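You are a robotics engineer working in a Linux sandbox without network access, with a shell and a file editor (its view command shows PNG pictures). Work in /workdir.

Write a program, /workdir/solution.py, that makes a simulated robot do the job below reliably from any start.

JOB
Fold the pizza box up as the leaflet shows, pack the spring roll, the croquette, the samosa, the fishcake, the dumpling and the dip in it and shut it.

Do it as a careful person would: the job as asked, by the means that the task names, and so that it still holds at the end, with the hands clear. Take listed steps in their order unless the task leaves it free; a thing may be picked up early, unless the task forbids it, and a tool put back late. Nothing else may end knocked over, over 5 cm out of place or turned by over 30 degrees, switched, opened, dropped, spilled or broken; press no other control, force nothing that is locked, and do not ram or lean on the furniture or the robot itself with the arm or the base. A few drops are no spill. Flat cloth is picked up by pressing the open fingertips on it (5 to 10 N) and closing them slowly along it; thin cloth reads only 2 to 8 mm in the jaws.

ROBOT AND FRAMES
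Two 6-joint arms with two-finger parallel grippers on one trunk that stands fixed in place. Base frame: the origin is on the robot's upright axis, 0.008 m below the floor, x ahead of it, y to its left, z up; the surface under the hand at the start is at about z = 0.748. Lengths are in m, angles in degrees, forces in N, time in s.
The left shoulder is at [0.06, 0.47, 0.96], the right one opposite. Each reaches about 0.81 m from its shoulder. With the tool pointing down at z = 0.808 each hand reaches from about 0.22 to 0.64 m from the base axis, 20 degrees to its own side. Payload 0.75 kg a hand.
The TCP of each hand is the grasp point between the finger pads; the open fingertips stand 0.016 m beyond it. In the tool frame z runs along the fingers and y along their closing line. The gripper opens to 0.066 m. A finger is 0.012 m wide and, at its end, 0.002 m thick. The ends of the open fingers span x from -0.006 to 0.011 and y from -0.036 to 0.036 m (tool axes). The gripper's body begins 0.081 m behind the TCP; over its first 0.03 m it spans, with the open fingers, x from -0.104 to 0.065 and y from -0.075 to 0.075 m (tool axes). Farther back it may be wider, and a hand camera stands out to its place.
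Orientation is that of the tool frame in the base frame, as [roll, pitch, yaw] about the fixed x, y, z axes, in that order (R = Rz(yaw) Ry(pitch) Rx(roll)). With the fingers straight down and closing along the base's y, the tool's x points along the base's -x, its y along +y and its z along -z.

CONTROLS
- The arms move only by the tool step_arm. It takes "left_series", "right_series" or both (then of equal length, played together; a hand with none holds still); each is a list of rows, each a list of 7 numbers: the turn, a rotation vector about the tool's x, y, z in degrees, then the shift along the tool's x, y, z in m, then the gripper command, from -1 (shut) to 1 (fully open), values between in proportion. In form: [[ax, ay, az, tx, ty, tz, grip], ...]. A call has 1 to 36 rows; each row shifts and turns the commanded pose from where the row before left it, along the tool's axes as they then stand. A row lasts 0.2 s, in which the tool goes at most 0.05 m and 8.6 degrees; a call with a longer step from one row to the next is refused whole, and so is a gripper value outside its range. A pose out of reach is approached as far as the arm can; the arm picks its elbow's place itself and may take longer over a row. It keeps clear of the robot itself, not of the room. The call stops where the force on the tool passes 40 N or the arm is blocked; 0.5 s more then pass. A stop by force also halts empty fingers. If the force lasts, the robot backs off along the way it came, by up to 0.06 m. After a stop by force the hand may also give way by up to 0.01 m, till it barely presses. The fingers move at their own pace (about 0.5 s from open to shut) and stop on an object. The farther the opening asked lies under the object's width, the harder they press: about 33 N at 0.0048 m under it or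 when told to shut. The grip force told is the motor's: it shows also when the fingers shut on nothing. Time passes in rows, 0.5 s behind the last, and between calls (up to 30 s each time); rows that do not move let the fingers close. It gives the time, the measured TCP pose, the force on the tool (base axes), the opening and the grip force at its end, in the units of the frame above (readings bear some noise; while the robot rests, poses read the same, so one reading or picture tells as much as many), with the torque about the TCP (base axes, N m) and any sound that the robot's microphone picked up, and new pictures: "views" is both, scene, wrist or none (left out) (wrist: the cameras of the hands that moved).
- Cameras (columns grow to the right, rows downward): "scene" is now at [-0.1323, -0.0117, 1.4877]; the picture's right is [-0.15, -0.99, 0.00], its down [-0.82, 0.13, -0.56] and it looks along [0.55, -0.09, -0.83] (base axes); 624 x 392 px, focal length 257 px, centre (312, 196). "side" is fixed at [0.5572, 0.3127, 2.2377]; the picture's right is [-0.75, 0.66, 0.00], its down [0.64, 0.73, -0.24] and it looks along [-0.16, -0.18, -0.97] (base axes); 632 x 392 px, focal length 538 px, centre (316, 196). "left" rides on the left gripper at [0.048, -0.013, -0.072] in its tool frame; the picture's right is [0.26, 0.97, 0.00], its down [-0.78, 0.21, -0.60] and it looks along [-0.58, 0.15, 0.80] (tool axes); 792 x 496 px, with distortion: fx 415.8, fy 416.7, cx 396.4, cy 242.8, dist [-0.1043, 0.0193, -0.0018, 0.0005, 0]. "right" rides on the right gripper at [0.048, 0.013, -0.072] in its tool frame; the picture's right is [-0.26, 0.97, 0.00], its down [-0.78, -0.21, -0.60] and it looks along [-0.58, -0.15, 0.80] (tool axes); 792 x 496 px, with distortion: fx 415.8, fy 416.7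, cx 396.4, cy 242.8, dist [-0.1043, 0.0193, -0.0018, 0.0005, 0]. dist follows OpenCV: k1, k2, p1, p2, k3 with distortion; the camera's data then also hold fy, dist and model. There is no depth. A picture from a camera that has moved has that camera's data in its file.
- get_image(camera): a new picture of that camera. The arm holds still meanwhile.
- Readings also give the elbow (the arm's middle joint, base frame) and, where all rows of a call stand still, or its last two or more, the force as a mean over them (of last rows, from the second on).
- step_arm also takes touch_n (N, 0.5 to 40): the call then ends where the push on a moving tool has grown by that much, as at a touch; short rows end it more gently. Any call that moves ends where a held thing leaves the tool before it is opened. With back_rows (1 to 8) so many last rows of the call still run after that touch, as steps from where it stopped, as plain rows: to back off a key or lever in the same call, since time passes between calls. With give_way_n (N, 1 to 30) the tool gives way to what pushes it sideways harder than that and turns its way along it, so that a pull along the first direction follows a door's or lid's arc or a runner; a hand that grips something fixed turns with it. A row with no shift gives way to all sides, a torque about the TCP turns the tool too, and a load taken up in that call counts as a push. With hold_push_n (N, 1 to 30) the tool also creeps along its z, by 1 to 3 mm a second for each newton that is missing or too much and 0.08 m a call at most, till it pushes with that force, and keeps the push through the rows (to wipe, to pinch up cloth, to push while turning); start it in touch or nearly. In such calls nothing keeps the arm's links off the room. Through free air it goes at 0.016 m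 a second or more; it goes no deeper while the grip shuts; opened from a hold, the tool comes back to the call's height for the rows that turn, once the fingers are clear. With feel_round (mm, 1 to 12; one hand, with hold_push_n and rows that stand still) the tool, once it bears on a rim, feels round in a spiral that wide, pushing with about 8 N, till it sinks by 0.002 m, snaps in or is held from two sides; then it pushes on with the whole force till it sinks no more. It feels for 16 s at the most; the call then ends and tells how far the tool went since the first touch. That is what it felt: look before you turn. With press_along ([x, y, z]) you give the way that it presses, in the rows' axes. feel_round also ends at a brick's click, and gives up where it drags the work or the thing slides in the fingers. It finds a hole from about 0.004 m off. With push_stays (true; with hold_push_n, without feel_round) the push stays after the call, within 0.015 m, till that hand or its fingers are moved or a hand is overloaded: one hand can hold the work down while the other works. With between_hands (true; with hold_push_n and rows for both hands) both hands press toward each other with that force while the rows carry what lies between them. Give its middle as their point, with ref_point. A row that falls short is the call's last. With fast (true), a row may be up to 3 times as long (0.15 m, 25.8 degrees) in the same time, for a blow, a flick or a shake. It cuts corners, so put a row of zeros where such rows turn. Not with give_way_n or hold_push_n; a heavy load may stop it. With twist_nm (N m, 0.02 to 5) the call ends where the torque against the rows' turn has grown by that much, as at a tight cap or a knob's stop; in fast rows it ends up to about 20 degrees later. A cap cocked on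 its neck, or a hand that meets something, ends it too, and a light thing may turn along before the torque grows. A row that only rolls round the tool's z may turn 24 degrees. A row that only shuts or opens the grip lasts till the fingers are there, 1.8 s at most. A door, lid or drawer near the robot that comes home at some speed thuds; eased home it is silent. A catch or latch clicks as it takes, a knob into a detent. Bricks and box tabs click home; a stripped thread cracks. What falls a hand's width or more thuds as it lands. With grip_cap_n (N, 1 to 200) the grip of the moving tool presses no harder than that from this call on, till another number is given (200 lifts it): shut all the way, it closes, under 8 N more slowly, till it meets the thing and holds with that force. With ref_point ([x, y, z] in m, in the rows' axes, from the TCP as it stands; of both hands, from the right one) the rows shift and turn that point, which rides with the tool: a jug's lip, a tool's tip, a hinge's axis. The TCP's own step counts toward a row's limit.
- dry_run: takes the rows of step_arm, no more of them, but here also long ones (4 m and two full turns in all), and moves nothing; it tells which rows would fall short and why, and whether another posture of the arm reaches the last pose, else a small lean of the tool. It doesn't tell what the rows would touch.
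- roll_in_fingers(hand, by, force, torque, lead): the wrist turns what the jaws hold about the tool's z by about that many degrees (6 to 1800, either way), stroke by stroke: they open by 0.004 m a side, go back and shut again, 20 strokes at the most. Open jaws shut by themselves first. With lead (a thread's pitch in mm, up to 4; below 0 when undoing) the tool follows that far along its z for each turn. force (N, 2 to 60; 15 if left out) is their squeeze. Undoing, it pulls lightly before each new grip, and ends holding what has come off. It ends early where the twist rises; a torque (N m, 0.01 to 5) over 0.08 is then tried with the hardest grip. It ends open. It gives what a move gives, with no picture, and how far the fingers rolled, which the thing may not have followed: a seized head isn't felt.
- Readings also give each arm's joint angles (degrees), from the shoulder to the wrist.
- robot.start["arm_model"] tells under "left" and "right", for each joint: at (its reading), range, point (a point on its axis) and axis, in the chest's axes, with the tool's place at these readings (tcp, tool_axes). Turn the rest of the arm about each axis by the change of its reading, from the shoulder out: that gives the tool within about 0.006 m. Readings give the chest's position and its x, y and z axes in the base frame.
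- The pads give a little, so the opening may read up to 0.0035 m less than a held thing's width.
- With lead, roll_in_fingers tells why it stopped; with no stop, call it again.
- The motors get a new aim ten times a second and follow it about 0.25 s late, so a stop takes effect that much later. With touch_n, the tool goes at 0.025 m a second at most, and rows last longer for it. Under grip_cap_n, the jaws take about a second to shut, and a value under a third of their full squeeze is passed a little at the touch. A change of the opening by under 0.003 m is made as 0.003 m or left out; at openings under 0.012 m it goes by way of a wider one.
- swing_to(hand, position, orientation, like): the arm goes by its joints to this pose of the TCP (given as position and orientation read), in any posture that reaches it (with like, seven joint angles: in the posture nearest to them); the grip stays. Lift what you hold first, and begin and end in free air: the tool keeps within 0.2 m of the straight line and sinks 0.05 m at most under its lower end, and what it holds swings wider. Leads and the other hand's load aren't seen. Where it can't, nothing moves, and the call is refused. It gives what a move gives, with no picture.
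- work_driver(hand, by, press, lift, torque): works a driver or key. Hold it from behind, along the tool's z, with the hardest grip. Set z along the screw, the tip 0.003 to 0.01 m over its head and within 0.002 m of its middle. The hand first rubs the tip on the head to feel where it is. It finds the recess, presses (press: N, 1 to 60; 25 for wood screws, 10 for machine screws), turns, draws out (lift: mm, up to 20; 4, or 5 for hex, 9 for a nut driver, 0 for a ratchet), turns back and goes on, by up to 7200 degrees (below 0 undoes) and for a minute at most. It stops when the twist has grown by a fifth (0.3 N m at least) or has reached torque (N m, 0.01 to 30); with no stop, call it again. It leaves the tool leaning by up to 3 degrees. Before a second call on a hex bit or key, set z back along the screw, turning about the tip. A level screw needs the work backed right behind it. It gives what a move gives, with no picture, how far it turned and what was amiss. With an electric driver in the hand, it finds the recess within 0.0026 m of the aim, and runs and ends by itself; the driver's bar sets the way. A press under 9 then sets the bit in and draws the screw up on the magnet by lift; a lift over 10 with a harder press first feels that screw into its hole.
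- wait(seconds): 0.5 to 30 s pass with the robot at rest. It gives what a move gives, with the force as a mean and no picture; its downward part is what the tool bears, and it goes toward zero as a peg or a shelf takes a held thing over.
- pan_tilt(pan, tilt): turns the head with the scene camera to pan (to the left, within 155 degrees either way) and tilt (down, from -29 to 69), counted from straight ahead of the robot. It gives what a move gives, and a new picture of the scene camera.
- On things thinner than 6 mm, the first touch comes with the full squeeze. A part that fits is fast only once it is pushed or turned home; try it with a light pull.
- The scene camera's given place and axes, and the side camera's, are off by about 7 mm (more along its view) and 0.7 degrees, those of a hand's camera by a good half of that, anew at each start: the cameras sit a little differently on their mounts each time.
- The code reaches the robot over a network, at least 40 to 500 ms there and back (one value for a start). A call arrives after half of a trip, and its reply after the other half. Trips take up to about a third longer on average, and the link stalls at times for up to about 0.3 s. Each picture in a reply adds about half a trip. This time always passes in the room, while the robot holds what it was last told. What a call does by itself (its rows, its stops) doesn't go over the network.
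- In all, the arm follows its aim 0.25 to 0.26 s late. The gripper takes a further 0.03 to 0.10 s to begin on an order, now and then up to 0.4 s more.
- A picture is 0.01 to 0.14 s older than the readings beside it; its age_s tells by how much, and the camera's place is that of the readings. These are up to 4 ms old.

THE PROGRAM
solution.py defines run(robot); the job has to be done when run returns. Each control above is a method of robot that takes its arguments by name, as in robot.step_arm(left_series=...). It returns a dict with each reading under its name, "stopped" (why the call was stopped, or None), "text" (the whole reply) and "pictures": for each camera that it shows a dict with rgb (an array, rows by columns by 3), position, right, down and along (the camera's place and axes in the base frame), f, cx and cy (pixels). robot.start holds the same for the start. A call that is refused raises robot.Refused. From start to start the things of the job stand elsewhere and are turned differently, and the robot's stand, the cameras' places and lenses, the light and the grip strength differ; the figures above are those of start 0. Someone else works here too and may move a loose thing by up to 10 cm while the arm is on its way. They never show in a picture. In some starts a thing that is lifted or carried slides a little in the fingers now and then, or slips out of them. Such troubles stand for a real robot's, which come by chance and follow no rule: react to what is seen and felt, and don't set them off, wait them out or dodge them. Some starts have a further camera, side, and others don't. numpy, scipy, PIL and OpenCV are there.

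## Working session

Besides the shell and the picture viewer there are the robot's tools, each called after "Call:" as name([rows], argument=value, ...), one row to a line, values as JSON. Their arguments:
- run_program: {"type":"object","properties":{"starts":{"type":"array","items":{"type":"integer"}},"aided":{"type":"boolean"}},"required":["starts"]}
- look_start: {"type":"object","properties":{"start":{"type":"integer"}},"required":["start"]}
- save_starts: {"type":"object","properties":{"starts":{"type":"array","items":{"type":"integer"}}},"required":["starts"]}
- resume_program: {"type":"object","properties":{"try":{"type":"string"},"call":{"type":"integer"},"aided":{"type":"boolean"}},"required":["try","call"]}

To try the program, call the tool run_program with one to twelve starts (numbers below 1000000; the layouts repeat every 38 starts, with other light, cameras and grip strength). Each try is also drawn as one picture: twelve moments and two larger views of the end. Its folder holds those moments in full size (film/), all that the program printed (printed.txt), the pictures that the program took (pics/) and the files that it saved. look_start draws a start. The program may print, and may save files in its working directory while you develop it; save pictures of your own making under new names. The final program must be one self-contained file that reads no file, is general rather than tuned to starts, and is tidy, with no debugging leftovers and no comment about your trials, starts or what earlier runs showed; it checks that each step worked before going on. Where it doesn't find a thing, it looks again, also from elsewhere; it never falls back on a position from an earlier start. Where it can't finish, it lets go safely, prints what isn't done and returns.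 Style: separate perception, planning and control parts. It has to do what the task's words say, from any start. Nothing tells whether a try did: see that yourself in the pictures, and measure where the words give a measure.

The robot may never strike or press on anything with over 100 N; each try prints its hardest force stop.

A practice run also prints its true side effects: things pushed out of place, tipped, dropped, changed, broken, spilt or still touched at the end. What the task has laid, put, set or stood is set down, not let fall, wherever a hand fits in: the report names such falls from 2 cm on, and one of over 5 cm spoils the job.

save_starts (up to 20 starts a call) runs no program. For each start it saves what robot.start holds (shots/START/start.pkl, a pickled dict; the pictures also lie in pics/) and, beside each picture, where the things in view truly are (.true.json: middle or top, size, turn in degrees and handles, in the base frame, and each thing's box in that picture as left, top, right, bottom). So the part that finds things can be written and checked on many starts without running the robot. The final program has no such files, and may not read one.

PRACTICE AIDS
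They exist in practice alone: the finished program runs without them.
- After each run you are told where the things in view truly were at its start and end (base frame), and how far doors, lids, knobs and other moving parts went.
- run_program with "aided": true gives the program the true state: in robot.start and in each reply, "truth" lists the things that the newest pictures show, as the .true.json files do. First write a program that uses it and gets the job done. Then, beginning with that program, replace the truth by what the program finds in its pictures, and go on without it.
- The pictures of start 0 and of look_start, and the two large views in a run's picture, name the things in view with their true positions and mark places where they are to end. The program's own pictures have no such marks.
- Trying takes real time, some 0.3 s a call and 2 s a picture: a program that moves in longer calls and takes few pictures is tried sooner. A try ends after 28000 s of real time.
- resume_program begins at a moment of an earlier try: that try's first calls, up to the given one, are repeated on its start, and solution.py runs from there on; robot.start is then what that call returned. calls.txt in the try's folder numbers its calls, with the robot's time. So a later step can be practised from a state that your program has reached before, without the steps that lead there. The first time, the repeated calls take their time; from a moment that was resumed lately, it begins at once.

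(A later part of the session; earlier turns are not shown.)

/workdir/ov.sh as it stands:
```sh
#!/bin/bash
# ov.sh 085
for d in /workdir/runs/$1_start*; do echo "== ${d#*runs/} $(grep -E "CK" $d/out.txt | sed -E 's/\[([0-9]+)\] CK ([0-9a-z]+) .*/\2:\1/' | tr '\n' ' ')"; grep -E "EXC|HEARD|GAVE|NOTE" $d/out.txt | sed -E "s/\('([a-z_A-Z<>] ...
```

```bash
cd /workdir && ls && cat /tmp/mc_all.txt | tail -30; grep -c . /tmp/mc_all.txt; grep -E "FAIL|SHOVE" /tmp/mc_all.txt | head -30; ps aux | grep python | head
```

```text
__pycache__
calls.py
dev
final.sh
fr.sh
mk.sh
mont.py
old
out.sh
ov.sh
pics
runs
seg.sh
shots
solution.py
src
st.sh
start0
summ.py
 winding path
 winding path
 winding path
 winding path
 winding path
 winding path
 winding path
 winding path
088_18 L18 #1:  SLIDE[38,15,5] frpppo [43,29,0] nrpp SLIDE[43,29,-1] po [39,25,0] eeeeRLwwf [33,9,-16] {rrr>lrrr}C 185s
103_436 L18 #1:  SLIDE[35,27,5] frppo [41,32,8] nrr [41,32,8] rr1ppppo [35,26,0] eeee [35,30,0] R0 [43,20,8] Lwwf [38,15,0] {r>llr>llll}C 51s
100_361 L19 #1: f1rrrppppo [41,22,-8] nrrpppoe [39,21,0] eeeRLwwf [35,6,0] {r>lrrrrr}C 163s
103_438 L20 #1:  SLIDE[29,29,-12] frr SLIDE[28,26,-17] ppppo [39,47,-24] nr1rrp [40,49,-24] poo [37,30,-8] eeee [36,30,-4] R0 [40,22,0] Lwwf [35,19,-8] {lllr>lr>lr}C 222s
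104_439 L21 #1: fr SLIDE[34,11,-12] ppppo [44,11,8] nrppppo [39,21,0] eeeeRLwwf [35,6,0] {rrrrrr}C 113s
104_440 L22 #1: nrrp1 SLIDE[46,22,-11] ppoo [39,27,-8] frpp1 [40,22,-8] ppoeeeeR1Lw1wf [38,11,-8] {lr>lr>lrrr}C 92s
104_441 L23 #1: nrppppo [39,29,-8] frppoeeee [41,22,0] RLwwf [39,5,-8] {rrrrrr}C 121s
104_442 L24 #1: nrrrppppo [36,26,0] frrrrppoo [39,22,0] eeeeRLwwf [35,6,0] {r>lrrrrr}C 179s
104_443 L25 #1:  SLIDE[30,25,-7] frrppppo1 [41,35,-24] nrppooeee [38,21,0] eRLwwf [33,9,-16] {rrr>lrrr}C 104s
104_444 L26 #1: nrrppo [38,19,0] frppooeeee [39,19,0] RLwwf [35,6,0] {rrrrrr}C 146s
104_445 L27 #1: frrrppo [32,17,40] nrr [38,22,16] p-1 SLIDE[38,21,16] p-1o [35,22,8] ee [39,27,8] e [35,27,8] eR [34,14,0] Lw [31,19,-8] wf [31,9,-8] {rrr>lrrr}C 474s
104_446 L28 #1: nrrpppp [40,11,16] ofrrppoe [40,22,0] eeeRLwwf [36,5,0] {rrrrrr}C 138s
104_447 L29 #1: nrrppo [39,29,-8] frrr [39,29,-8] rppooeeeeR1 [40,22,0] Lwwf [38,5,0] {r>lrrrrr}C 193s
104_448 L30 #1: frrrrpppo [36,12,32] nrrpppoe [39,24,8] eeeRLwwf [35,6,0] {rrrrrr}C 91s
104_449 L31 #1: nrrpp SLIDE[43,19,-2] ppoof1rr [39,21,0] ppoeeeeRLwwf [40,2,8] {rrrrrr}C 128s
104_450 L32 #1: frp1pppon1 [41,6,8] rppppoe [39,24,8] eeeRLwwf [36,6,8] {rrrrrr}C 123s
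101_413 L33 #1: frrppoo [41,22,-8] nrrpppo [39,24,0] eeeeRLwwf [33,6,-8] {rrrrrr}C 121s
101_414 L34 #1: frpppo [41,24,0] nrppo [39,22,0] eeeeRLwwf [35,6,0] {rrrrrr}C 103s
102_415 L35 #1: frrrpppo [41,22,-8] nrppoe [40,22,0] eeeRLwwf [35,6,0] {rrrrrr}C 122s
103_416 L36 #1: nrrrpppo [38,20,8] frrrrppoee [39,19,0] eeRLwwf [35,6,0] {rrrrrr}C 154s
100_379 L37 #1:  SLIDE[35,24,-12] frpppoo [44,26,-8] nrr [44,26,-8] rrpppo [40,25,-8] eeeeRLwwf [33,14,-8] {r>lr>lr>lrrr}C 121s
102_417 L37 #1: fr SLIDE[39,27,-18] rrpppo [44,27,-8] nrppoo [38,29,-8] e1eeeR1 [40,22,0] Lwwf [38,15,0] {r>llr>llll}C 67s
185
agent     7525  0.0  0.0   4320  2624 ?        S    03:20   0:00 grep python
```

```bash
cd /workdir && ./ov.sh 107; wc -l src/*
```

```text
== 107_start15 0:62 1:62 2:448 3:608 4:703 5:770 6:823 7:840 8:861 9:886 10:913 11:940 12:986 13:1009 14:1032 15:1092 16:1092 end:1092 
[159] EXC [fold_sides, pry_up, pry_once, lean_to, move, follow] Setback('the left arm was  2 (left hand):  40 N 
[684] HEARD click, click
[685] NOTE left hand out of reach, approached as far as the arm can row 1 (row 1: the arm is stretched; short by 0.0 m and 3.0 degrees)
== 107_start167 0:63 1:78 2:417 3:568 4:730 5:799 6:857 7:875 8:896 9:917 10:940 11:964 12:1014 13:1045 14:1073 15:1144 16:1225 end:1225 
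[625] EXC [fold_front, pinch_front, move] Setback("a pose is out of the left arm's reach")
[713] NOTE left hand out of reach, approached as far as the arm can row 1 (row 1: the arm is stretched; short by 0.0 m and 3.0 degrees)
[714] HEARD click, click
[1131] EXC [shut_box, stand_back, look, track_box] Setback('the lid was not seen clearly')
[1170] EXC [put_board_back, shove_board, move, follow] Setback('the right arm was  10 (right hand):  40 N 
[1185] EXC [put_board_back, shove_board, move, follow] Setback('the right arm was  13 (right hand):  41 N 
[1200] EXC [put_board_back, shove_board, move, follow] Setback('the right arm was  14 (right hand):  40 N 
== 107_start205 0:63 1:91 2:423 3:591 4:691 5:757 6:817 7:836 8:858 9:879 10:907 11:931 12:982 13:1035 14:1059 15:1117 16:1133 end:1133 
[668] NOTE left hand out of reach, approached as far as the arm can row 1 (row 1: the arm is stretched; short by 0.0 m and 3.0 degrees)
[672] HEARD click, click
== 107_start210 0:63 1:78 2:448 3:561 4:657 5:734 6:772 7:790 8:812 9:834 10:861 11:888 12:947 13:1002 14:1026 15:1079 16:1079 end:1079 
[640] HEARD click, click
== 107_start243 0:63 1:98 2:433 3:597 4:694 5:768 6:819 7:841 8:862 9:887 10:914 11:937 12:990 13:1043 14:1068 15:1127 16:1145 end:1145 
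[677] HEARD click, click
== 107_start271 0:63 1:91 2:668 end:850 
[326] EXC [fold_sides, pry_up, attempts] Setback('the near side would not come up')
[777] EXC [fold_ears, get_ready] Setback('the box could not be brought to a place where the hands can work on it')
[792] EXC [fold_ears, get_ready] Setback('the box could not be brought to a place where the hands can work on it')
[800] EXC [fold_ears, get_ready] Setback('the box could not be brought to a place where the hands can work on it')
[808] EXC [fold_ears, get_ready] Setback('the box could not be brought to a place where the hands can work on it')
[816] EXC [fold_ears, get_ready] Setback('the box could not be brought to a place where the hands can work on it')
[824] EXC [fold_ears, get_ready] Setback('the box could not be brought to a place where the hands can work on it')
[832] EXC [fold_ears, get_ready] Setback('the box could not be brought to a place where the hands can work on it')
== 107_start281 0:63 1:94 2:427 end:599 
[451] HEARD thud, thud
[463] EXC [fold_ears, get_ready, move_box, lead_box, look, track_box] Setback('the box was not seen clearly')
[487] EXC [stand_back, look, track_box] Setback('the box was not seen clearly')
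[498] EXC [stand_back, look, track_box] Setback('the box was not seen clearly')
[520] EXC [stand_back, look, track_box] Setback('the box was not seen clearly')
[531] EXC [stand_back, look, track_box] Setback('the box was not seen clearly')
[553] EXC [stand_back, look, track_box] Setback('the box was not seen clearly')
[564] EXC [stand_back, look, track_box] Setback('the box was not seen clearly')
== 107_start3896 0:63 1:63 2:405 3:503 4:595 5:665 6:704 7:722 8:744 9:770 10:838 11:894 12:949 13:1001 14:1031 15:1082 16:1082 end:1082 
[580] HEARD click, click
== 107_start395 0:63 1:78 2:416 3:570 4:943 5:1008 6:1049 7:1074 8:1094 9:1123 10:1150 11:1176 12:1225 13:1277 14:1304 15:1365 16:1429 end:1429 
[629] EXC [fold_front, pinch_front, move] Setback("a pose is out of the left arm's reach")
[705] NOTE left hand out of reach, approached as far as the arm can row 1 (row 1: joint 2 at its end (1 is at the shoulder); short by 0.015 m and 1.0 degrees)
[708] EXC [fold_front, pinch_front, move] Setback("a pose is out of the left arm's reach")
[781] EXC [fold_front, pinch_front, move] Setback("a pose is out of the left arm's reach")
[788] NOTE left hand out of reach, approached as far as the arm can row 1 (row 1: the arm is stretched; short by 0.029 m and 2.0 degrees)
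[835] EXC [fold_front, pinch_front, move] Setback("a pose is out of the left arm's reach")
[922] NOTE left hand out of reach, approached as far as the arm can row 1 (row 1: the arm is stretched; short by 0.0 m and 5.0 degrees)
[927] HEARD click, click
== 107_start81 0:63 1:89 2:454 end:604 
[164] EXC [fold_sides, pry_up, pry_once, lean_to, move, follow] Setback('the left arm was  6 (left hand):  40 N 
[467] EXC [fold_ears, get_ready, move_box, lead_box, settle, stay, follow] Setback('the left arm was  1 (left hand): the arm was blocked
[474] HEARD thud, thud
[492] EXC [stand_back, look, track_box] Setback('the box was not seen clearly')
[503] EXC [stand_back, look, track_box] Setback('the box was not seen clearly')
[525] EXC [stand_back, look, track_box] Setback('the box was not seen clearly')
[536] EXC [stand_back, look, track_box] Setback('the box was not seen clearly')
[558] EXC [stand_back, look, track_box] Setback('the box was not seen clearly')
== 107_start91 0:63 1:80 2:534 3:710 end:785 
[713] EXC [fold_front, get_ready] Setback('the box could not be brought to a place where the hands can work on it')
[727] EXC [fold_front, get_ready] Setback('the box could not be brought to a place where the hands can work on it')
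[735] EXC [fold_front, get_ready] Setback('the box could not be brought to a place where the hands can work on it')
[743] EXC [fold_front, get_ready] Setback('the box could not be brought to a place where the hands can work on it')
[751] EXC [fold_front, get_ready] Setback('the box could not be brought to a place where the hands can work on it')
[759] EXC [fold_front, get_ready] Setback('the box could not be brought to a place where the hands can work on it')
[767] EXC [fold_front, get_ready] Setback('the box could not be brought to a place where the hands can work on it')
[775] EXC [fold_front, get_ready] Setback('the box could not be brought to a place where the hands can work on it')
== 107_start96 0:64 1:81 2:435 3:559 4:654 5:719 6:756 7:774 8:797 9:827 end:1617 
[640] HEARD click, click
[901] EXC [pack, attempts] Setback('the croquette did not get into the box')
[991] EXC [pack, attempts] Setback('the croquette did not get into the box')
[1081] EXC [pack, attempts] Setback('the croquette did not get into the box')
[1167] EXC [pack, attempts] Setback('the croquette did not get into the box')
[1263] EXC [pack, attempts] Setback('the croquette did not get into the box')
[1351] EXC [pack, attempts] Setback('the croquette did not get into the box')
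[1436] EXC [pack, attempts] Setback('the croquette did not get into the box')
   169 src/a_geom.py
   267 src/b_model.py
   549 src/c_see.py
   575 src/d_plan.py
   114 src/d_zfood.py
    86 src/d_zshove.py
   238 src/e_arm.py
   241 src/f_bench.py
   226 src/g_fold.py
    72 src/h_lid.py
   124 src/i_food.py
   106 src/j_shut.py
    43 src/k_board.py
    36 src/y_run.py
   113 src/z_dev.py
  2959 total
```

```bash
cd /workdir && cat src/a_geom.py src/b_model.py
```

```text
"""Folds a flat pizza box blank, packs six foods in it and shuts it.

The parts, in this order: geometry, models of the robot and the things,
perception, planning, and control (one arm, then the job).
"""

import re
from collections import namedtuple
from contextlib import suppress
from copy import copy
from functools import cache, cached_property, partial, reduce
from itertools import combinations, product

import cv2
import numpy as np
from scipy.ndimage import distance_transform_edt, label, map_coordinates
from scipy.optimize import least_squares
from scipy.signal import fftconvolve
from scipy.sparse.csgraph import shortest_path
from scipy.spatial import ConvexHull
from scipy.spatial.distance import cdist
from scipy.spatial.transform import Rotation


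class Setback(Exception):
    """Something could not be found, planned or done."""


# ===========================================================================
# Geometry (metres and degrees; poses are 4 x 4 matrices or stacks of them)
# ===========================================================================

X, Y, Z = np.eye(3)
SAME = np.eye(4)


def unit(v):
    v = np.asarray(v, float)
    return v / np.maximum(np.linalg.norm(v, axis=-1, keepdims=True), 1e-12)


def shift(x=0.0, y=0.0, z=0.0):
    pose = np.tile(SAME, np.broadcast(x, y, z).shape + (1, 1))
    pose[..., 0, 3], pose[..., 1, 3], pose[..., 2, 3] = x, y, z
    return pose


def turn(axis, degrees):
    x, y, z = axis
    cross = np.array([[0, -z, y, 0], [z, 0, -x, 0], [-y, x, 0, 0], [0, 0, 0, 0]])
    angle = np.radians(np.asarray(degrees, float))[..., None, None]
    return SAME + np.sin(angle) * cross + (1 - np.cos(angle)) * (cross @ cross)


def flat_pose(x, y, z, yaw):
    return shift(x, y, z) @ turn(Z, yaw)


def step_pose(step):
    """Pose from a rotation vector and a shift."""
    pose = shift(*step[3:])
    pose[:3, :3] = cv2.Rodrigues(np.radians(step[:3]))[0]
    return pose


def step_of(pose):
    return np.r_[Rotation.from_matrix(pose[:3, :3]).as_rotvec(degrees=True), pose[:3, 3]]


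def axes(z, x):
    """Orientation with the given z axis whose x axis lies nearest to the given one."""
    z = unit(z)
    x = unit(x - z * np.dot(x, z))
    pose = SAME.copy()
    pose[:3, :3] = np.column_stack([x, np.cross(z, x), z])
    return pose


def inverse(pose):
    return np.linalg.inv(pose)


def place(pose):
    return pose[..., :3, 3]


def yaw_of(pose):
    return np.degrees(np.arctan2(pose[..., 1, 0], pose[..., 0, 0]))


def apply(pose, points):
    """Takes rows of points from a frame to its parent."""
    return np.asarray(points, float) @ pose[..., :3, :3].swapaxes(-1, -2) + pose[..., None, :3, 3]


def between(start, end, metres, degrees):
    """Poses after start up to end, no farther apart than the given shift and turn."""
    step = step_of(inverse(start) @ end)
    count = int(np.ceil(max(np.linalg.norm(step[3:]) / metres, np.linalg.norm(step[:3]) / degrees, 1)))
    return [start @ step_pose(step * (i + 1) / count) for i in range(count)]


def is_near(pose, other, metres=0.02, degrees=8):
    return len(between(pose, other, metres, degrees)) == 1


def rectangle(x, y):
    return np.array([(x, -y), (x, y), (-x, y), (-x, -y)])


def circle(radius, corners=12):
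    angles = np.arange(corners) * 2 * np.pi / corners
    return radius * np.column_stack([np.cos(angles), np.sin(angles)])


def at_height(outline, z):
    return np.column_stack([outline, np.full(len(outline), z)])


def rim_of(outline, spacing):
    """Points along the sides of an anticlockwise outline, and the outward direction at each."""
    points, outward = [], []
    corners = at_height(outline, 0)
    for a, b in zip(corners, np.roll(corners, -1, 0)):
        count = int(np.linalg.norm(b - a) / spacing)
        points += [a + (b - a) * (i + 0.5) / count for i in range(count)]
        outward += [np.cross(unit(b - a), Z)] * count
    return np.reshape(points, (-1, 3)), np.reshape(outward, (-1, 3))


class Solid:
    """A convex body, given by the planes of its faces."""

    def __init__(self, planes):
        self.planes = planes

    @classmethod
    def prism(cls, outline, low, high):
        hull = ConvexHull(np.vstack([at_height(outline, low), at_height(outline, high)]))
        return cls(np.unique(hull.equations.round(7) + 0.0, axis=0))

    def at(self, frame):
        return Solid(self.planes @ inverse(frame))

    def heights(self, points):
        """How far the points lie above each face; the first axis counts the faces."""
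        flat = self.planes[:, :3] @ points.reshape(-1, 3).T + self.planes[:, 3:]
        return flat.reshape(-1, *points.shape[:-1])

    def distance(self, points):
        return self.heights(points).max(0)

    def hit(self, origin, rays):
        """How far along each unit ray from the origin the body is met."""
        closing = -self.planes[:, :3] @ rays.T
        closing[abs(closing) < 1e-12] = 1e-12
        crossing = self.heights(origin[None]) / closing
        enters = np.where(closing > 0, crossing, 0).max(0)
        leaves = np.where(closing < 0, crossing, np.inf).min(0)
        return np.where((enters < leaves) & (leaves > 0), enters, np.inf)


def depth_behind(solids, origin, points):
    """How far behind each point the line of sight first meets a solid; negative where the point is hidden."""
    ranges = np.linalg.norm(points - origin, axis=1)
    rays = (points - origin) / ranges[:, None]
    return np.min([solid.hit(origin, rays) for solid in solids], axis=0) - ranges


# ===========================================================================
# Model: the robot
# ===========================================================================
# Hand poses are those of the point midway between the fingertips, with the tool's axes.

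HANDS = ("left", "right")
OTHER = {"left": "right", "right": "left"}
SIGN = {"left": 1, "right": -1, "near": -1, "far": 1}
SHOULDER = {side: np.array([0.06, 0.47 * SIGN[side], 0.96]) for side in HANDS}
UPPER_ARM, FOREARM = np.array([0.0595, 0, 0.3]), 0.3
CROOK = np.degrees(np.arctan2(UPPER_ARM[0], UPPER_ARM[2]))
TIP = shift(0.0027, 0, 0.016)  # the fingertips in the tool frame
WRIST_TO_TIP = shift(z=0.1997) @ TIP
FULL_GAP = 0.066
DOWN = turn(Y, 180)
JOINT_LOW = np.array([-170, -100, CROOK + 12, -170, 10, -174])  # short of the stops and of singular postures
JOINT_HIGH = np.array([170, 69.5, 172, 170, 125, 174])
JOINT_STOPS = np.array([174.5, 69.8, 177, 174.5, 125.7, 174.5])
CAMERA_MOUNT = {side: shift(0.0457, -0.0127 * SIGN[side], -0.0885)
                @ axes((-0.5767, 0.1527 * SIGN[side], 0.8026), np.array([0.2559 * SIGN[side], 0.9667, 0]))
                for side in HANDS}

# Balls (x, y, z, radius) that fill the hand; those of a finger ride on its jaw.
FINGER_BALLS = np.array([(0, 0.001, -0.003, 0.003), (0, 0.002, -0.015, 0.006)] + [
    (s * x, y, z, r) for s in (1, -1)
    for x, y, z, r in ((0.007, 0.005, -0.03, 0.007), (0.011, 0.01, -0.046, 0.009), (0.015, 0.015, -0.066, 0.013))])
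HAND_BALLS = np.vstack([
    FINGER_BALLS, FINGER_BALLS * [1, -1, 1, 1],
    [(x, s * y, z, 0.014) for x in (-0.012, 0.012) for s in (1, -1) for y, z in ((0.025, -0.1), (0.064, -0.108))],
    [(0.051, 0.012, -0.101, 0.013), (0.051, -0.012, -0.101, 0.013), (-0.092, 0, -0.136, 0.03),
     (-0.02, 0, -0.136, 0.033), (0, 0, -0.175, 0.043), (0, 0, -0.216, 0.04)]])
BALL_JAW = np.r_[np.repeat([0.5, -0.5], len(FINGER_BALLS)), np.zeros(len(HAND_BALLS) - 2 * len(FINGER_BALLS))]
LINK_SHARES = np.linspace(0, 1, 7)[1:, None]
BALL_RADII = np.r_[HAND_BALLS[:, 3], np.full(2 * len(LINK_SHARES), 0.042)]

PLATFORM = Solid.prism([(-0.18, 0.77), (0.18, 0.77), (0.18, 0.809), (0.179, 0.81), (-0.18, 0.81)], -0.62, 0.62).at(turn(X, 90))
ROBOT_BODY = [PLATFORM] + [Solid.prism(circle(radius, 8) + SHOULDER[side][:2], 0.8, top)
                           for side in HANDS for radius, top in ((0.105, 0.9), (0.06, 1.0))]


def arm_chain(side, q):
    """Elbow, wrist and hand pose at the joint angles q."""
    q = np.moveaxis(q, -1, 0)
    elbow = shift(*SHOULDER[side]) @ turn(Z, q[0]) @ turn(Y, q[1]) @ shift(*UPPER_ARM)
    wrist = elbow @ turn(Y, q[2]) @ shift(z=FOREARM)
    return place(elbow), place(wrist), wrist @ turn(Z, q[3]) @ turn(Y, q[4]) @ turn(Z, q[5]) @ WRIST_TO_TIP


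def forward(side, q):
    return arm_chain(side, q)[2]


def joints_for(side, hand):
    """Elbow-up joint angles for a hand pose; beyond its reach the elbow comes out overstretched."""
    x, y, z = np.moveaxis(place(hand @ inverse(WRIST_TO_TIP)) - SHOULDER[side], -1, 0)
    upper = np.linalg.norm(UPPER_ARM)
    cosine = (x * x + y * y + z * z - upper ** 2 - FOREARM ** 2) / (2 * upper * FOREARM)
    bend = np.arccos(np.clip(cosine, -1, 1)) - np.arccosh(np.maximum(cosine, 1))
    lean = np.arctan2(np.hypot(x, y), z) - np.arctan2(FOREARM * np.sin(bend), upper + FOREARM * np.cos(bend))
    waist, lean, bend = np.degrees([np.arctan2(y, x), lean, bend])
    m = turn(Y, -lean - bend) @ turn(Z, -waist) @ hand
    wrist = np.degrees([np.arctan2(m[..., 1, 2], m[..., 0, 2]), np.arccos(np.clip(m[..., 2, 2], -1, 1)),
                        np.arctan2(m[..., 2, 1], -m[..., 2, 0])])
    return np.stack([waist, lean - CROOK, bend + CROOK, *wrist], -1)


def hand_balls(hand, gap):
    return apply(hand, HAND_BALLS[:, :3] + np.multiply.outer(gap, BALL_JAW)[..., None] * Y)


def arm_balls(side, q, gap):
    """Middles of the balls of BALL_RADII: hand, forearm and upper arm."""
    elbow, wrist, hand = arm_chain(side, q)
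    links = [a[..., None, :] + LINK_SHARES * (b - a)[..., None, :] for a, b in ((wrist, elbow), (elbow, SHOULDER[side]))]
    return np.concatenate([hand_balls(hand, gap), *links], -2)


def read_joints(reply, side):
    """Joint angles that go with the hand pose which the motors report."""
    roll, pitch, yaw = reply[f"{side}_orientation"]
    return joints_for(side, flat_pose(*reply[f"{side}_position"], yaw) @ turn(Y, pitch) @ turn(X, roll) @ TIP)


# ===========================================================================
# Model: the box
# ===========================================================================
# The box frame lies in the middle of the floor panel, half way through the card, with y
# toward the lid and x away from the robot. Outlines are given as on the flat blank.

CARD = 0.003
HALF_WIDTH, HALF_LENGTH, WALL_HEIGHT = 0.1015, 0.1067, 0.0514
Panel = namedtuple("Panel", "parent crease width outline solid")


def box_panels():
    panels = {}

    def add(name, parent, crease, outward, outline):
        outline = np.array(outline)[ConvexHull(outline).vertices]
        panels[name] = Panel(parent, shift(*crease) @ axes(Z, outward), ((outline - crease) @ outward[:2]).max(),
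                             outline, Solid.prism(outline, -CARD / 2, CARD / 2))

    def across(name, parent, outward, inner, outer):
        add(name, parent, (0, inner[1]), outward, [(s * x, y) for x, y in (inner, outer) for s in (1, -1)])

    across("floor", None, Y, (HALF_WIDTH, -HALF_LENGTH), (HALF_WIDTH, HALF_LENGTH))
    across("front wall", "floor", -Y, (0.103, -HALF_LENGTH), (0.103, -0.1578))
    across("wall top", "front wall", -Y, (0.103, -0.1578), (0.0985, -0.1644))
    across("inner wall", "wall top", -Y, (0.0985, -0.1644), (0.0965, -0.2127))
    across("back wall", "floor", Y, (0.102, HALF_LENGTH), (0.102, 0.158))
    across("lid", "back wall", Y, (0.0965, 0.158), (0.0965, 0.36))
    across("lid flap", "lid", Y, (0.093, 0.36), (0.083, 0.403))
    for name in "near", "far":
        s = np.array([SIGN[name], 1])
        add(f"{name} tab", "inner wall", s * (0.056, -0.2127), -Y,
            s * [(0.038, -0.2127), (0.041, -0.2155), (0.072, -0.2155), (0.075, -0.2127)])
        add(f"{name} side", "floor", s * (HALF_WIDTH, 0), s[0] * X,
            s * [(HALF_WIDTH, -0.1032), (0.1529, -0.1032), (0.1529, 0.1032), (HALF_WIDTH, 0.1032)])
        for end, e in ("front", s * (1, -1)), ("back", s):
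            add(f"{name} {end} ear", f"{name} side", e * (0.1285, 0.1032), e[1] * Y,
                e * [(0.1055, 0.1032), (0.1515, 0.1032), (0.1515, 0.1415), (0.142, 0.1612), (0.1055, 0.1612)])
        add(f"{name} wing", "lid", s * (0.0965, 0.273), s[0] * X,
            s * [(0.0965, 0.163), (0.113, 0.1695), (0.122, 0.178), (0.132, 0.193), (0.141, 0.21),
                 (0.141, 0.337), (0.0965, 0.3535)])
    return panels


PANELS = box_panels()
BLANK_OUTLINES = [panel.outline for panel in PANELS.values()]
SIDES = ("near side", "far side")
EARS = ("near front ear", "far front ear", "near back ear", "far back ear")
FRONT = ("front wall", "wall top", "inner wall")
BACK = ("back wall", "lid")
LID = (*BACK, "lid flap")
WINGS = ("far wing", "near wing")


def carried_by(names):
    """The named panels and all that hang on them."""
    found = set(names)
    for name, panel in PANELS.items():
        if panel.parent in found:
            found.add(name)
    return found


class Box:
    """Where the box is and how far each panel is folded at its crease."""

    def __init__(self, frame, angles=None):
        self.frame = frame
        self.angles = dict.fromkeys(PANELS, 0.0) | (angles or {})

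    def folded(self, angles):
        return Box(self.frame, self.angles | angles)

    def placed(self, frame):
        return Box(frame, self.angles)

    def crease(self, name, angle):
        """Frame in the middle of a crease: x runs out along the panel when folded by the angle, z is its inner face."""
        panel = PANELS[name]
        return self.panel_frame(panel.parent) @ panel.crease @ turn(-Y, angle)

    def panel_frame(self, name):
        """Takes a panel's points from the flat blank to the base frame."""
        if name == "floor":
            return self.frame
        return self.crease(name, self.angles[name]) @ inverse(PANELS[name].crease)

    @cached_property
    def frames(self):
        return np.stack(np.broadcast_arrays(*[self.panel_frame(name) for name in PANELS]), -3)

    @property
    def centre_of_mass(self):
        middles = [apply(frame, at_height(outline, 0)).mean(0) for frame, outline in zip(self.frames, BLANK_OUTLINES)]
        return np.average(middles, axis=0, weights=[ConvexHull(outline).volume for outline in BLANK_OUTLINES])

    @cached_property
    def solids(self):
        return [panel.solid.at(frame) for panel, frame in zip(PANELS.values(), self.frames)]


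# ===========================================================================
# Model: the other things (frames on the surface that they stand on)
# ===========================================================================

BOARD_OUTLINE, BOARD_HEIGHT = rectangle(0.095, 0.155), 0.01
BOARD = Solid.prism(BOARD_OUTLINE, -0.05, BOARD_HEIGHT)

# The leaflet is a tent. Its frame lies in the middle of the printed face's foot, with x into the tent.
LEAFLET = Solid.prism([(0, 0), (0.193, 0), (0.0965, 0.265)], -0.21, 0.21).at(turn(X, 90))
LEAFLET_FACE = turn(Y, 20) @ axes(-X, -Y)
LEAFLET_PICTURES = [rectangle(0.0358, 0.0358) + (0.0998, 0.0493),
                    np.array([(-0.0903, 0.0135), (-0.0447, 0.0505), (-0.0443, 0.0675), (-0.108, 0.0935),
                              (-0.154, 0.058), (-0.1545, 0.0405)]),
                    np.array([(0.153, 0.1265), (0.1875, 0.1515), (0.138, 0.1705), (0.1015, 0.1455)])]


# A food's outline and height, the share of its height where it is widest, its colour (red over blue and over green,
# as logarithms, against the table's), the turn after which it looks the same, the turn from one good grip to the next,
# the jaws' gap in such a grip, and its place in the box.
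Food = namedtuple("Food", "outline height widest tint period grip_step gap slot")


def rounded_bar(length, width):
    ends = circle(width / 2) @ turn(Z, 15)[:2, :2] * (0.6, 1.035)
    return ends + np.sign(ends) * (length / 2 - 0.29 * width, 0)


def rounded_triangle(radius):
    return circle(radius, 9)[:, ::-1] * np.tile([[1], [0.67], [0.67]], (3, 1))


FOODS = {
    "spring roll": Food(rounded_bar(0.085, 0.027), 0.024, 0.5, (0.8, 0.31), 180, 180, 0.023, (-0.052, 0.035)),
    "croquette": Food(rounded_bar(0.056, 0.029), 0.026, 0.5, (1.0, 0.43), 180, 180, 0.028, (0.052, 0.02)),
    "samosa": Food(rounded_triangle(0.0305), 0.02, 0.5, (0.8, 0.24), 120, 60, 0.048, (0.004, 0.056)),
    "fishcake": Food(circle(0.0245), 0.018, 0.5, (0.8, 0.34), 1, 30, 0.046, (0.0, -0.004)),
    "dumpling": Food(circle(0.0225), 0.026, 0.45, (0.04, 0.0), 1, 30, 0.036, (0.038, -0.046)),
    "dip": Food(circle(0.0225), 0.031, 1.0, (-0.12, 0.0), 1, 30, 0.038, (-0.038, -0.046)),
}
FOOD_SOLIDS = {name: Solid.prism(food.outline, -0.02, food.height) for name, food in FOODS.items()}


class World:
    """What is known of the things on the table."""

    def __init__(self, box, board, leaflet):
        self.box, self.board, self.leaflet = box, board, leaflet
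        self.board_home = board
        self.foods = {}  # frames by name
        self.table_map = None

    @property
    def table_height(self):
        return self.board[2, 3]

    def solids(self):
        return self.box.solids + [FOOD_SOLIDS[name].at(frame) for name, frame in self.foods.items()]

    def in_box(self, frame):
        return all(abs(place(inverse(self.box.frame) @ frame)[:2]) < HALF_WIDTH)

    def on_surface(self, frame):
        """The frame brought to the height of what lies under it."""
        on_board = all(abs(place(inverse(self.board) @ frame)[:2]) < BOARD_OUTLINE.max(0))
        return shift(z=self.table_height + (BOARD_HEIGHT if on_board else CARD * self.in_box(frame)) - frame[2, 3]) @ frame

    def update_box(self, box):
        """What lies in the box has moved with it."""
        motion = box.frame @ inverse(self.box.frame)
        self.foods |= {name: motion @ frame for name, frame in self.foods.items() if self.in_box(frame)}
        self.box = box

    def astray(self, board):
        """How far the board at that frame is from where it first lay."""
        return np.linalg.norm(place(board) - place(self.board_home))

    def update_board(self, board):
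        """What lies on the board has moved with it."""
        motion = board @ inverse(self.board)
        self.foods = {name: frame if self.in_box(frame) else motion @ frame for name, frame in self.foods.items()}
        self.board = board
```

```bash
cd /workdir && sed -n 1,300p src/d_plan.py
```

```text
# ===========================================================================
# Planning: hand poses against the box
# ===========================================================================
# A spin of 1 or -1 picks one of the two ways round that the hand can take the same grip.

def pry_pose(name, along, skew, spin, box, inside, height, lean, gap):
    """One fingertip stands so far inside a crease; the other reaches out over the panel and is raised by the lean."""
    return (Box(box.frame).crease(name, 0) @ shift(-inside, along, height) @ turn(-Y, lean) @ turn(Z, skew) @ shift(gap / 2)
            @ axes(-Z, spin * Y))


def grip_pose(name, along, pitch, spin, box, angle, radius, back=0.0):
    """The jaws lie on both faces of a panel folded by the angle; the fingers point at the crease, less the pitch.

    Where a wing is folded far, the hand leans away from the lid to leave the inner finger room.
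    """
    lean = np.interp(angle, (120, 165), (0, -18 * np.sign(along) * (name in WINGS)))
    return box.crease(name, angle) @ shift(radius, along) @ turn(X, lean) @ turn(Z, pitch) @ shift(back) @ axes(-X, spin * Y)


def poke_pose(x, roll, box, y, z, lean, offset=0.0):
    """The hand leans toward the front about a point of the box frame; the jaws' middle lies the offset behind it."""
    return box.frame @ shift(x, y, z) @ turn(X, lean) @ shift(y=offset) @ turn(Z, roll) @ DOWN


def slide_pose(spot, tilt, roll, box, height):
    """The open fingers stand one behind the other over a spot of the box; the hand leans toward the robot by the tilt."""
    return box.frame @ shift(*spot) @ shift(z=height) @ turn(-Y, tilt) @ turn(Z, roll) @ DOWN


def lid_point(wall, lid, reach):
    """y and z, in the box frame, of a point on the lid's outer face at a distance from its crease."""
    return place(BLANK.folded({"back wall": wall}).crease("lid", lid) @ shift(reach, 0, -CARD))[..., 1:].T


SIGHT = 18  # degrees off the fingers' direction at which a hand's camera has its clearest view


def viewpoint(target, heading, tilt, distance):
    """Hand pose from which its camera looks at the target."""
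    return (shift(*target) @ turn(Z, heading) @ turn(-Y, tilt + SIGHT) @ shift(z=distance) @ turn(Y, SIGHT) @ DOWN
            @ shift(*-place(CAMERA_MOUNT["left"]) * (1, 0, 1)))


def rest_poses(side, target):
    """Hand poses out of the other arm's way, with the target in sight."""
    spots = SHOULDER[side] + np.array([(0.23, -0.04, 0.08), (0.21, -0.04, 0.17), (0.16, 0.13, 0.17)]) * (1, SIGN[side], 1)
    x, y, z = (target - spots - 0.09 * Z).T
    heading, tilt = np.degrees([np.arctan2(y, x), np.arctan2(np.hypot(x, y), -z)])
    return flat_pose(*spots.T, heading) @ turn(-Y, np.clip(tilt - SIGHT, 0, 35)) @ DOWN


def survey_poses(side, variant):
    spots = {"left": [(0.36, 0.19, -8, 25), (0.3, 0.2, 0, 0), (0.34, 0.28, 60, 0), (0.3, 0.42, 0, 0), (0.34, 0.45, -90, 0)],
             "right": [(0.26, -0.16, 0, 0), (0.29, -0.35, 40, 0), (0.39, -0.36, 90, 0)]}
    x, y, yaw, tilt = np.transpose(spots[side])
    return flat_pose(x, y, 1.04 + 0.012 * variant, yaw + 6 * variant) @ turn(-Y, tilt) @ DOWN


# ===========================================================================
# Planning: the ways in which each piece of work can be done
# ===========================================================================
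# A task is a list of options. An option is a tuple of ways that are all needed, the working hand's first.

BLANK = Box(SAME)
TRAY = BLANK.folded(dict.fromkeys(SIDES + EARS + FRONT, 90))
OVERFOLD = dict.fromkeys(SIDES, 141) | dict.fromkeys(EARS, 160) | dict.fromkeys(WINGS, 172)
SIDE_GRIP = 0.019  # how near to a side's crease the fingertips have to be for the jaws to bend it


def pressed(side, poses, share=1.0):
    """Where the command of a hand lies that bears down at these poses: the farther out, the softer is the arm."""
    reach = np.linalg.norm((place(poses) - SHOULDER[side])[..., :2], axis=-1)
    return shift(z=-np.interp(reach, (0.2, 0.48), (0.001, 0.02)) * share) @ poses


class Way:
    """One hand's part in a task.

    It has a pose function and, in the box frame, key poses (the first in free air), how hard it bears down at each,
    points that the card sweeps, points that need the table under them, and how far the work may shove the box along x.
    A hand that holds the box still does so at the second key pose, pressing down with some newtons.
    """

    def __init__(self, side, pose, keys, gap, cost=0.0, sweep=(), footing=(), press=0, shove=0.0, bearing=0.0):
        self.side, self.pose, self.keys, self.gap, self.cost, self.press = side, pose, np.array(keys), gap, cost, press
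        self.sweep, self.footing = np.reshape(sweep, (-1, 3)), np.reshape(footing, (-1, 3))
        self.shove, self.bearing = shove, bearing


def sweep_of(box, name, angles):
    """Points that the card passes through as a crease is folded."""
    return np.vstack([apply(box.folded({name: np.array(angles)}).panel_frame(part), at_height(PANELS[part].outline, 0))
                      .reshape(-1, 3) for part in carried_by([name])])


def side_by_side(works, holds):
    """Those pairs of a working and a holding way whose hands keep clear of each other."""
    def apart(work, hold):
        spans = hand_balls(work.keys, work.gap)[:, :, None] - hand_balls(hold.keys[1], hold.gap)
        return (np.linalg.norm(spans, axis=-1) - HAND_BALLS[:, 3] - HAND_BALLS[:, 3:]).min()

    return [(work, hold) for work, hold in product(works, holds) if work.side != hold.side and apart(work, hold) > 0.015]


@cache
def pry_task(name, alongs=(0, -0.04, 0.04, -0.07, 0.07), skew=0):
    options = []
    for side, along, spin in product(HANDS, alongs, (1, -1)):
        pose = partial(pry_pose, name, along, skew, spin)
        keys = [pose(BLANK, *key, FULL_GAP) for key in
                ((-0.02, 0.095, -8), (0.012, 0.05, -5), (0.012, 0.004, -5), (0.012, 0, 0), (0.012, 0, 30))]
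        pin = place(pose(BLANK, 0.012, 0, 0, 0))
        options.append((Way(side, pose, keys, FULL_GAP, 2 * abs(along), sweep_of(BLANK, name, [30]), pin,
                            shove=0.009 * (name == "near side"), bearing=(0, 0, 0.4, 1, 1)),))
    return options


def ear_root_task(ear):
    """Ways to pry a side up at the root of an ear, whose raised edge gives the finger a better hold.

    The hand stands askew, so that its other finger keeps out of the slit beside the ear.
    """
    side = PANELS[ear].parent
    end = PANELS[ear].crease[:3, 0] @ PANELS[side].crease[:3, 1]
    return pry_task(side, (0.1 * end,), 9 * end)


@cache
def ear_lift_task(side):
    return [lift + pry for ear in EARS if PANELS[ear].parent == side
            for lift, pry in product(pry_task(ear, (0,)), ear_root_task(ear))]


@cache
def side_fold_task(name):
    options = []
    for side, along, pitch, spin in product(HANDS, (0, -0.05, 0.05), (0, -20, 20), (1, -1)):
        pose = partial(grip_pose, name, along, pitch, spin)
        keys = [*shift(0.015 * SIGN[name.split()[0]]) @ pose(BLANK, 90, [0.075, SIDE_GRIP]),
                *pose(BLANK, [85, 110, OVERFOLD[name]], SIDE_GRIP)]
        options.append((Way(side, pose, keys, FULL_GAP, abs(along) + abs(pitch) / 200),))
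    return options


@cache
def carry_ways(name):
    ways = []
    for side, along, pitch, spin in product(HANDS, (0, -0.05, 0.05), (0, -30, 30), (1, -1)):
        pose = partial(grip_pose, name, along, pitch, spin)
        ways.append(Way(side, pose, pose(BLANK, 88, 0.025, [0.055, 0]), 0.045, abs(along) + abs(pitch) / 300))
    return ways


@cache
def pin_ways():
    """Ways to hold the blank still by pressing on a part that lies flat."""
    ways = []
    for side, y, lean in (("right", -0.125, 50), ("right", -0.135, 30), ("right", -0.19, 45), ("right", -0.2, 25),
                          ("left", 0.2, -25), ("left", 0.3, 0)):
        for x, roll in product((-0.07, 0, 0.07), (0, 90, 180, 270)):
            pose = partial(poke_pose, x, roll, y=y, lean=lean)
            ways.append(Way(side, pose, pose(BLANK, z=[0.05, CARD, -0.01]), 0.0, footing=(x, y, 0), press=8))
    return ways


def twist_ways(box, name, start, sides, radius, height, slants):
    """Ways to grip an upright panel from above, at a height over the middle of its crease, and turn it."""
    up = PANELS[name].crease[:3, 1] @ PANELS[PANELS[name].parent].crease[:3, 0]
    ways = []
    for side, (rank, slant), spin in product(sides, enumerate(slants), (1, -1)):
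        pose = partial(grip_pose, name, up * height, up * (90 - slant), spin, radius=radius)
        keys = [pose(box, start, back=0.045), *pose(box, np.linspace(start, OVERFOLD[name], 7))]
        ways.append(Way(side, pose, keys, 0.035 if name in WINGS else 0.045, rank / 20))
    return ways


@cache
def ear_task(name, start=0):
    return side_by_side(twist_ways(TRAY, name, start, HANDS, 0.04, 0.005, [0]), pin_ways())


def poke_ways(side, xs, rolls, keys, gap, sweep=(), footing=()):
    poses = [partial(poke_pose, x, roll) for x, roll in product(xs, rolls)]
    return [Way(side, pose, [pose(BLANK, *key) for key in keys], gap, 2 * abs(pose.args[0] - xs[0]), sweep, footing)
            for pose in poses]


@cache
def slide_ways(xs=(0, -0.04, 0.04), y=0.07, z=0):
    ways = []
    for side, x, tilt, roll in product(HANDS, xs, (0, 25), (0, 180)):
        pose = partial(slide_pose, (x, y, z), tilt, roll)
        ways.append(Way(side, pose, pose(BLANK, [0.07, -0.008]), FULL_GAP, 2 * abs(x) + tilt / 80, footing=(-0.04, y + 0.03, 0)))
    return ways


STANDING = 50  # the angle from which a side can be gripped from above


def standing_sides(box):
    return [name for name in SIDES if box.angles[name] > STANDING]


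def moving_ways(box):
    """Groups of ways to move the box: taking it by a side, clear of the lid, or, till the ears are in, pressing on it."""
    lid = [solid for name, solid in zip(PANELS, box.placed(SAME).solids) if name in carried_by(["lid"])]
    carries = [way for name in standing_sides(box) for way in carry_ways(name)
               if min((solid.distance(hand_balls(way.keys, way.gap)) - HAND_BALLS[:, 3]).min() for solid in lid) > 0.01]
    slides = slide_ways() if max(box.angles[ear] for ear in EARS) < STANDING else []
    return [ways for ways in (carries, slides) if ways]


def hold_ways(side, name, ys, pitches, press):
    """Ways to hold the tray down by a side, the hand leaning toward the front by the pitch."""
    ways, s = [], SIGN[name.split()[0]]
    for y, pitch, spin in product(ys, pitches, (1, -1)):
        pose = partial(grip_pose, name, y * s, -pitch * s, spin)
        keys = [*pose(BLANK, 90, 0.03, [0.08, 0]), pose(BLANK, 90, 0.015)]
        ways.append(Way(side, pose, keys, 0.04, abs(y - ys[0]) + abs(pitch - pitches[0]) / 200,
                        footing=(s * HALF_WIDTH, y, 0), press=press))
    return ways


WALL_TOP_EDGE = -0.1003  # y of the crease above the inner wall


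@cache
def front_task():
    """The right hand rolls the front over while the left one holds the tray; then that one pinches and presses it home."""
    options = []
    for name, roll in zip(SIDES, (0, 180)):
        x = 0.068 * SIGN[name.split()[0]]
        wedges = poke_ways("right", [x], [roll], [(-0.228, 0.06, 30), (-0.222, 0.005, 32), (-0.207, 0.005, 38),
                                                  (-0.069, 0.045, 43, -0.026)], 0.0)
        pinches = poke_ways("left", [-x], [roll], [(WALL_TOP_EDGE, 0.085, 0), (-0.103, 0.006, 0)], 0.062)
        presses = poke_ways("left", (0, -0.04, 0.04), (90, 270), [(WALL_TOP_EDGE, 0.1, 0), (WALL_TOP_EDGE, 0.03, 0)], 0.0)
        options += product(wedges, hold_ways("left", name, (0.04, 0), (0, -20, -35), 12), pinches, presses)
    return options


@cache
def tray_ways():
    return [way for name in SIDES for way in hold_ways("right", name, [-0.05], (35, 25, 45), 15)]


def lid_at(box, wall, lid):
    return box.folded({"back wall": wall, "lid": lid})


def behind_lid(wall, lid, flap):
    """y, z and lean of shut fingers that get under the lid's edge, stand it up and go down behind it."""
    edge = PANELS["lid"].width + PANELS["lid flap"].width * max(np.cos(np.radians(flap)), 0)
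    totals = np.linspace(max(wall + lid - 8, 2), max(wall + lid - 8, 93), 10)
    y, z = lid_point(wall, totals - wall, np.linspace(edge - 0.016, 0.185, 10))
    leans = np.interp(totals, (0, 25), (-42, -60))
    crease_y, crease_z = lid_point(wall, 90, 0)
    return [(y[0] + 0.04, max(z[0] + 0.02, 0.07), leans[0]), *zip(y, z, leans),
            (crease_y - 0.003, crease_z + 0.06, -60), (crease_y + 0.022, 0.035, -55), (0.185, 0.005, -48)]


BACK_WALL_PUSH = [(0.138, 0.005, -48), (0.137, 0.02, -48), (0.123, 0.032, -48), (0.11, 0.036, -48)]


def back_wall_ways(wall, lid, flap, xs=(0, -0.05, 0.05), more_keys=()):
    keys = [*behind_lid(wall, lid, flap), *BACK_WALL_PUSH, *more_keys]
    return poke_ways("left", xs, (0, 180), keys[:1] + keys[1:11:3] + keys[11:], 0.0,
                     sweep_of(TRAY.folded({"back wall": wall, "lid flap": flap}), "lid", np.linspace(lid, 90 - wall, 8)))


@cache
def back_wall_task(wall=0, lid=0, flap=0):
    return list(product(back_wall_ways(wall, lid, flap), tray_ways()))


@cache
def wing_task(name, wall=35, lid=5, start=0):
    return list(product(twist_ways(lid_at(TRAY, wall, lid), name, start, ["left"], 0.037, 0.054, (15, 10, 5, 0, -10)),
                        tray_ways()))


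FLAP_FOLD = [(18, 22, 90), (18, 22, 125), (18, 22, 90), (25, 33, 78)]  # angles of back wall, lid and flap


@cache
def flap_task(wall=35, lid=5, flap=0):
    wall, lid, flap = np.transpose([(wall, lid, flap)] * 2 + FLAP_FOLD + FLAP_FOLD[-1:])
    works = []
    for along, pitch, spin in product((0, -0.04, 0.04), (0, -15, 15), (1, -1)):
        pose = partial(grip_pose, "lid flap", along, pitch, spin, radius=0.025)
        keys = pose(lid_at(TRAY, wall, lid), flap, back=np.r_[0.045, np.zeros(len(flap) - 2), 0.045])
        works.append(Way("left", pose, keys, 0.05, 2 * abs(along) + abs(pitch) / 150))
    return list(product(works, tray_ways()))


LID_PUSH = [(0.123, 0.034, -70), (0.11, 0.036, -68), (0.11, 0.036, -36), (0.11, 0.036, -34)]  # the lower of the open fingers
BOX_STOP = [(-0.135, 0.1, 50), (-0.122, 0.042, 50), (-0.112, 0.042, 50)]
FLAP_TUCK = [(58, 25, 0.062), (74, 25, 0.062), (75, 32, 0.036), (83.5, 33, 0.03), (84, 15, 0.032), (84.5, 15, 0.06)]
LID_HOME = (90, 20, 0.06)
```

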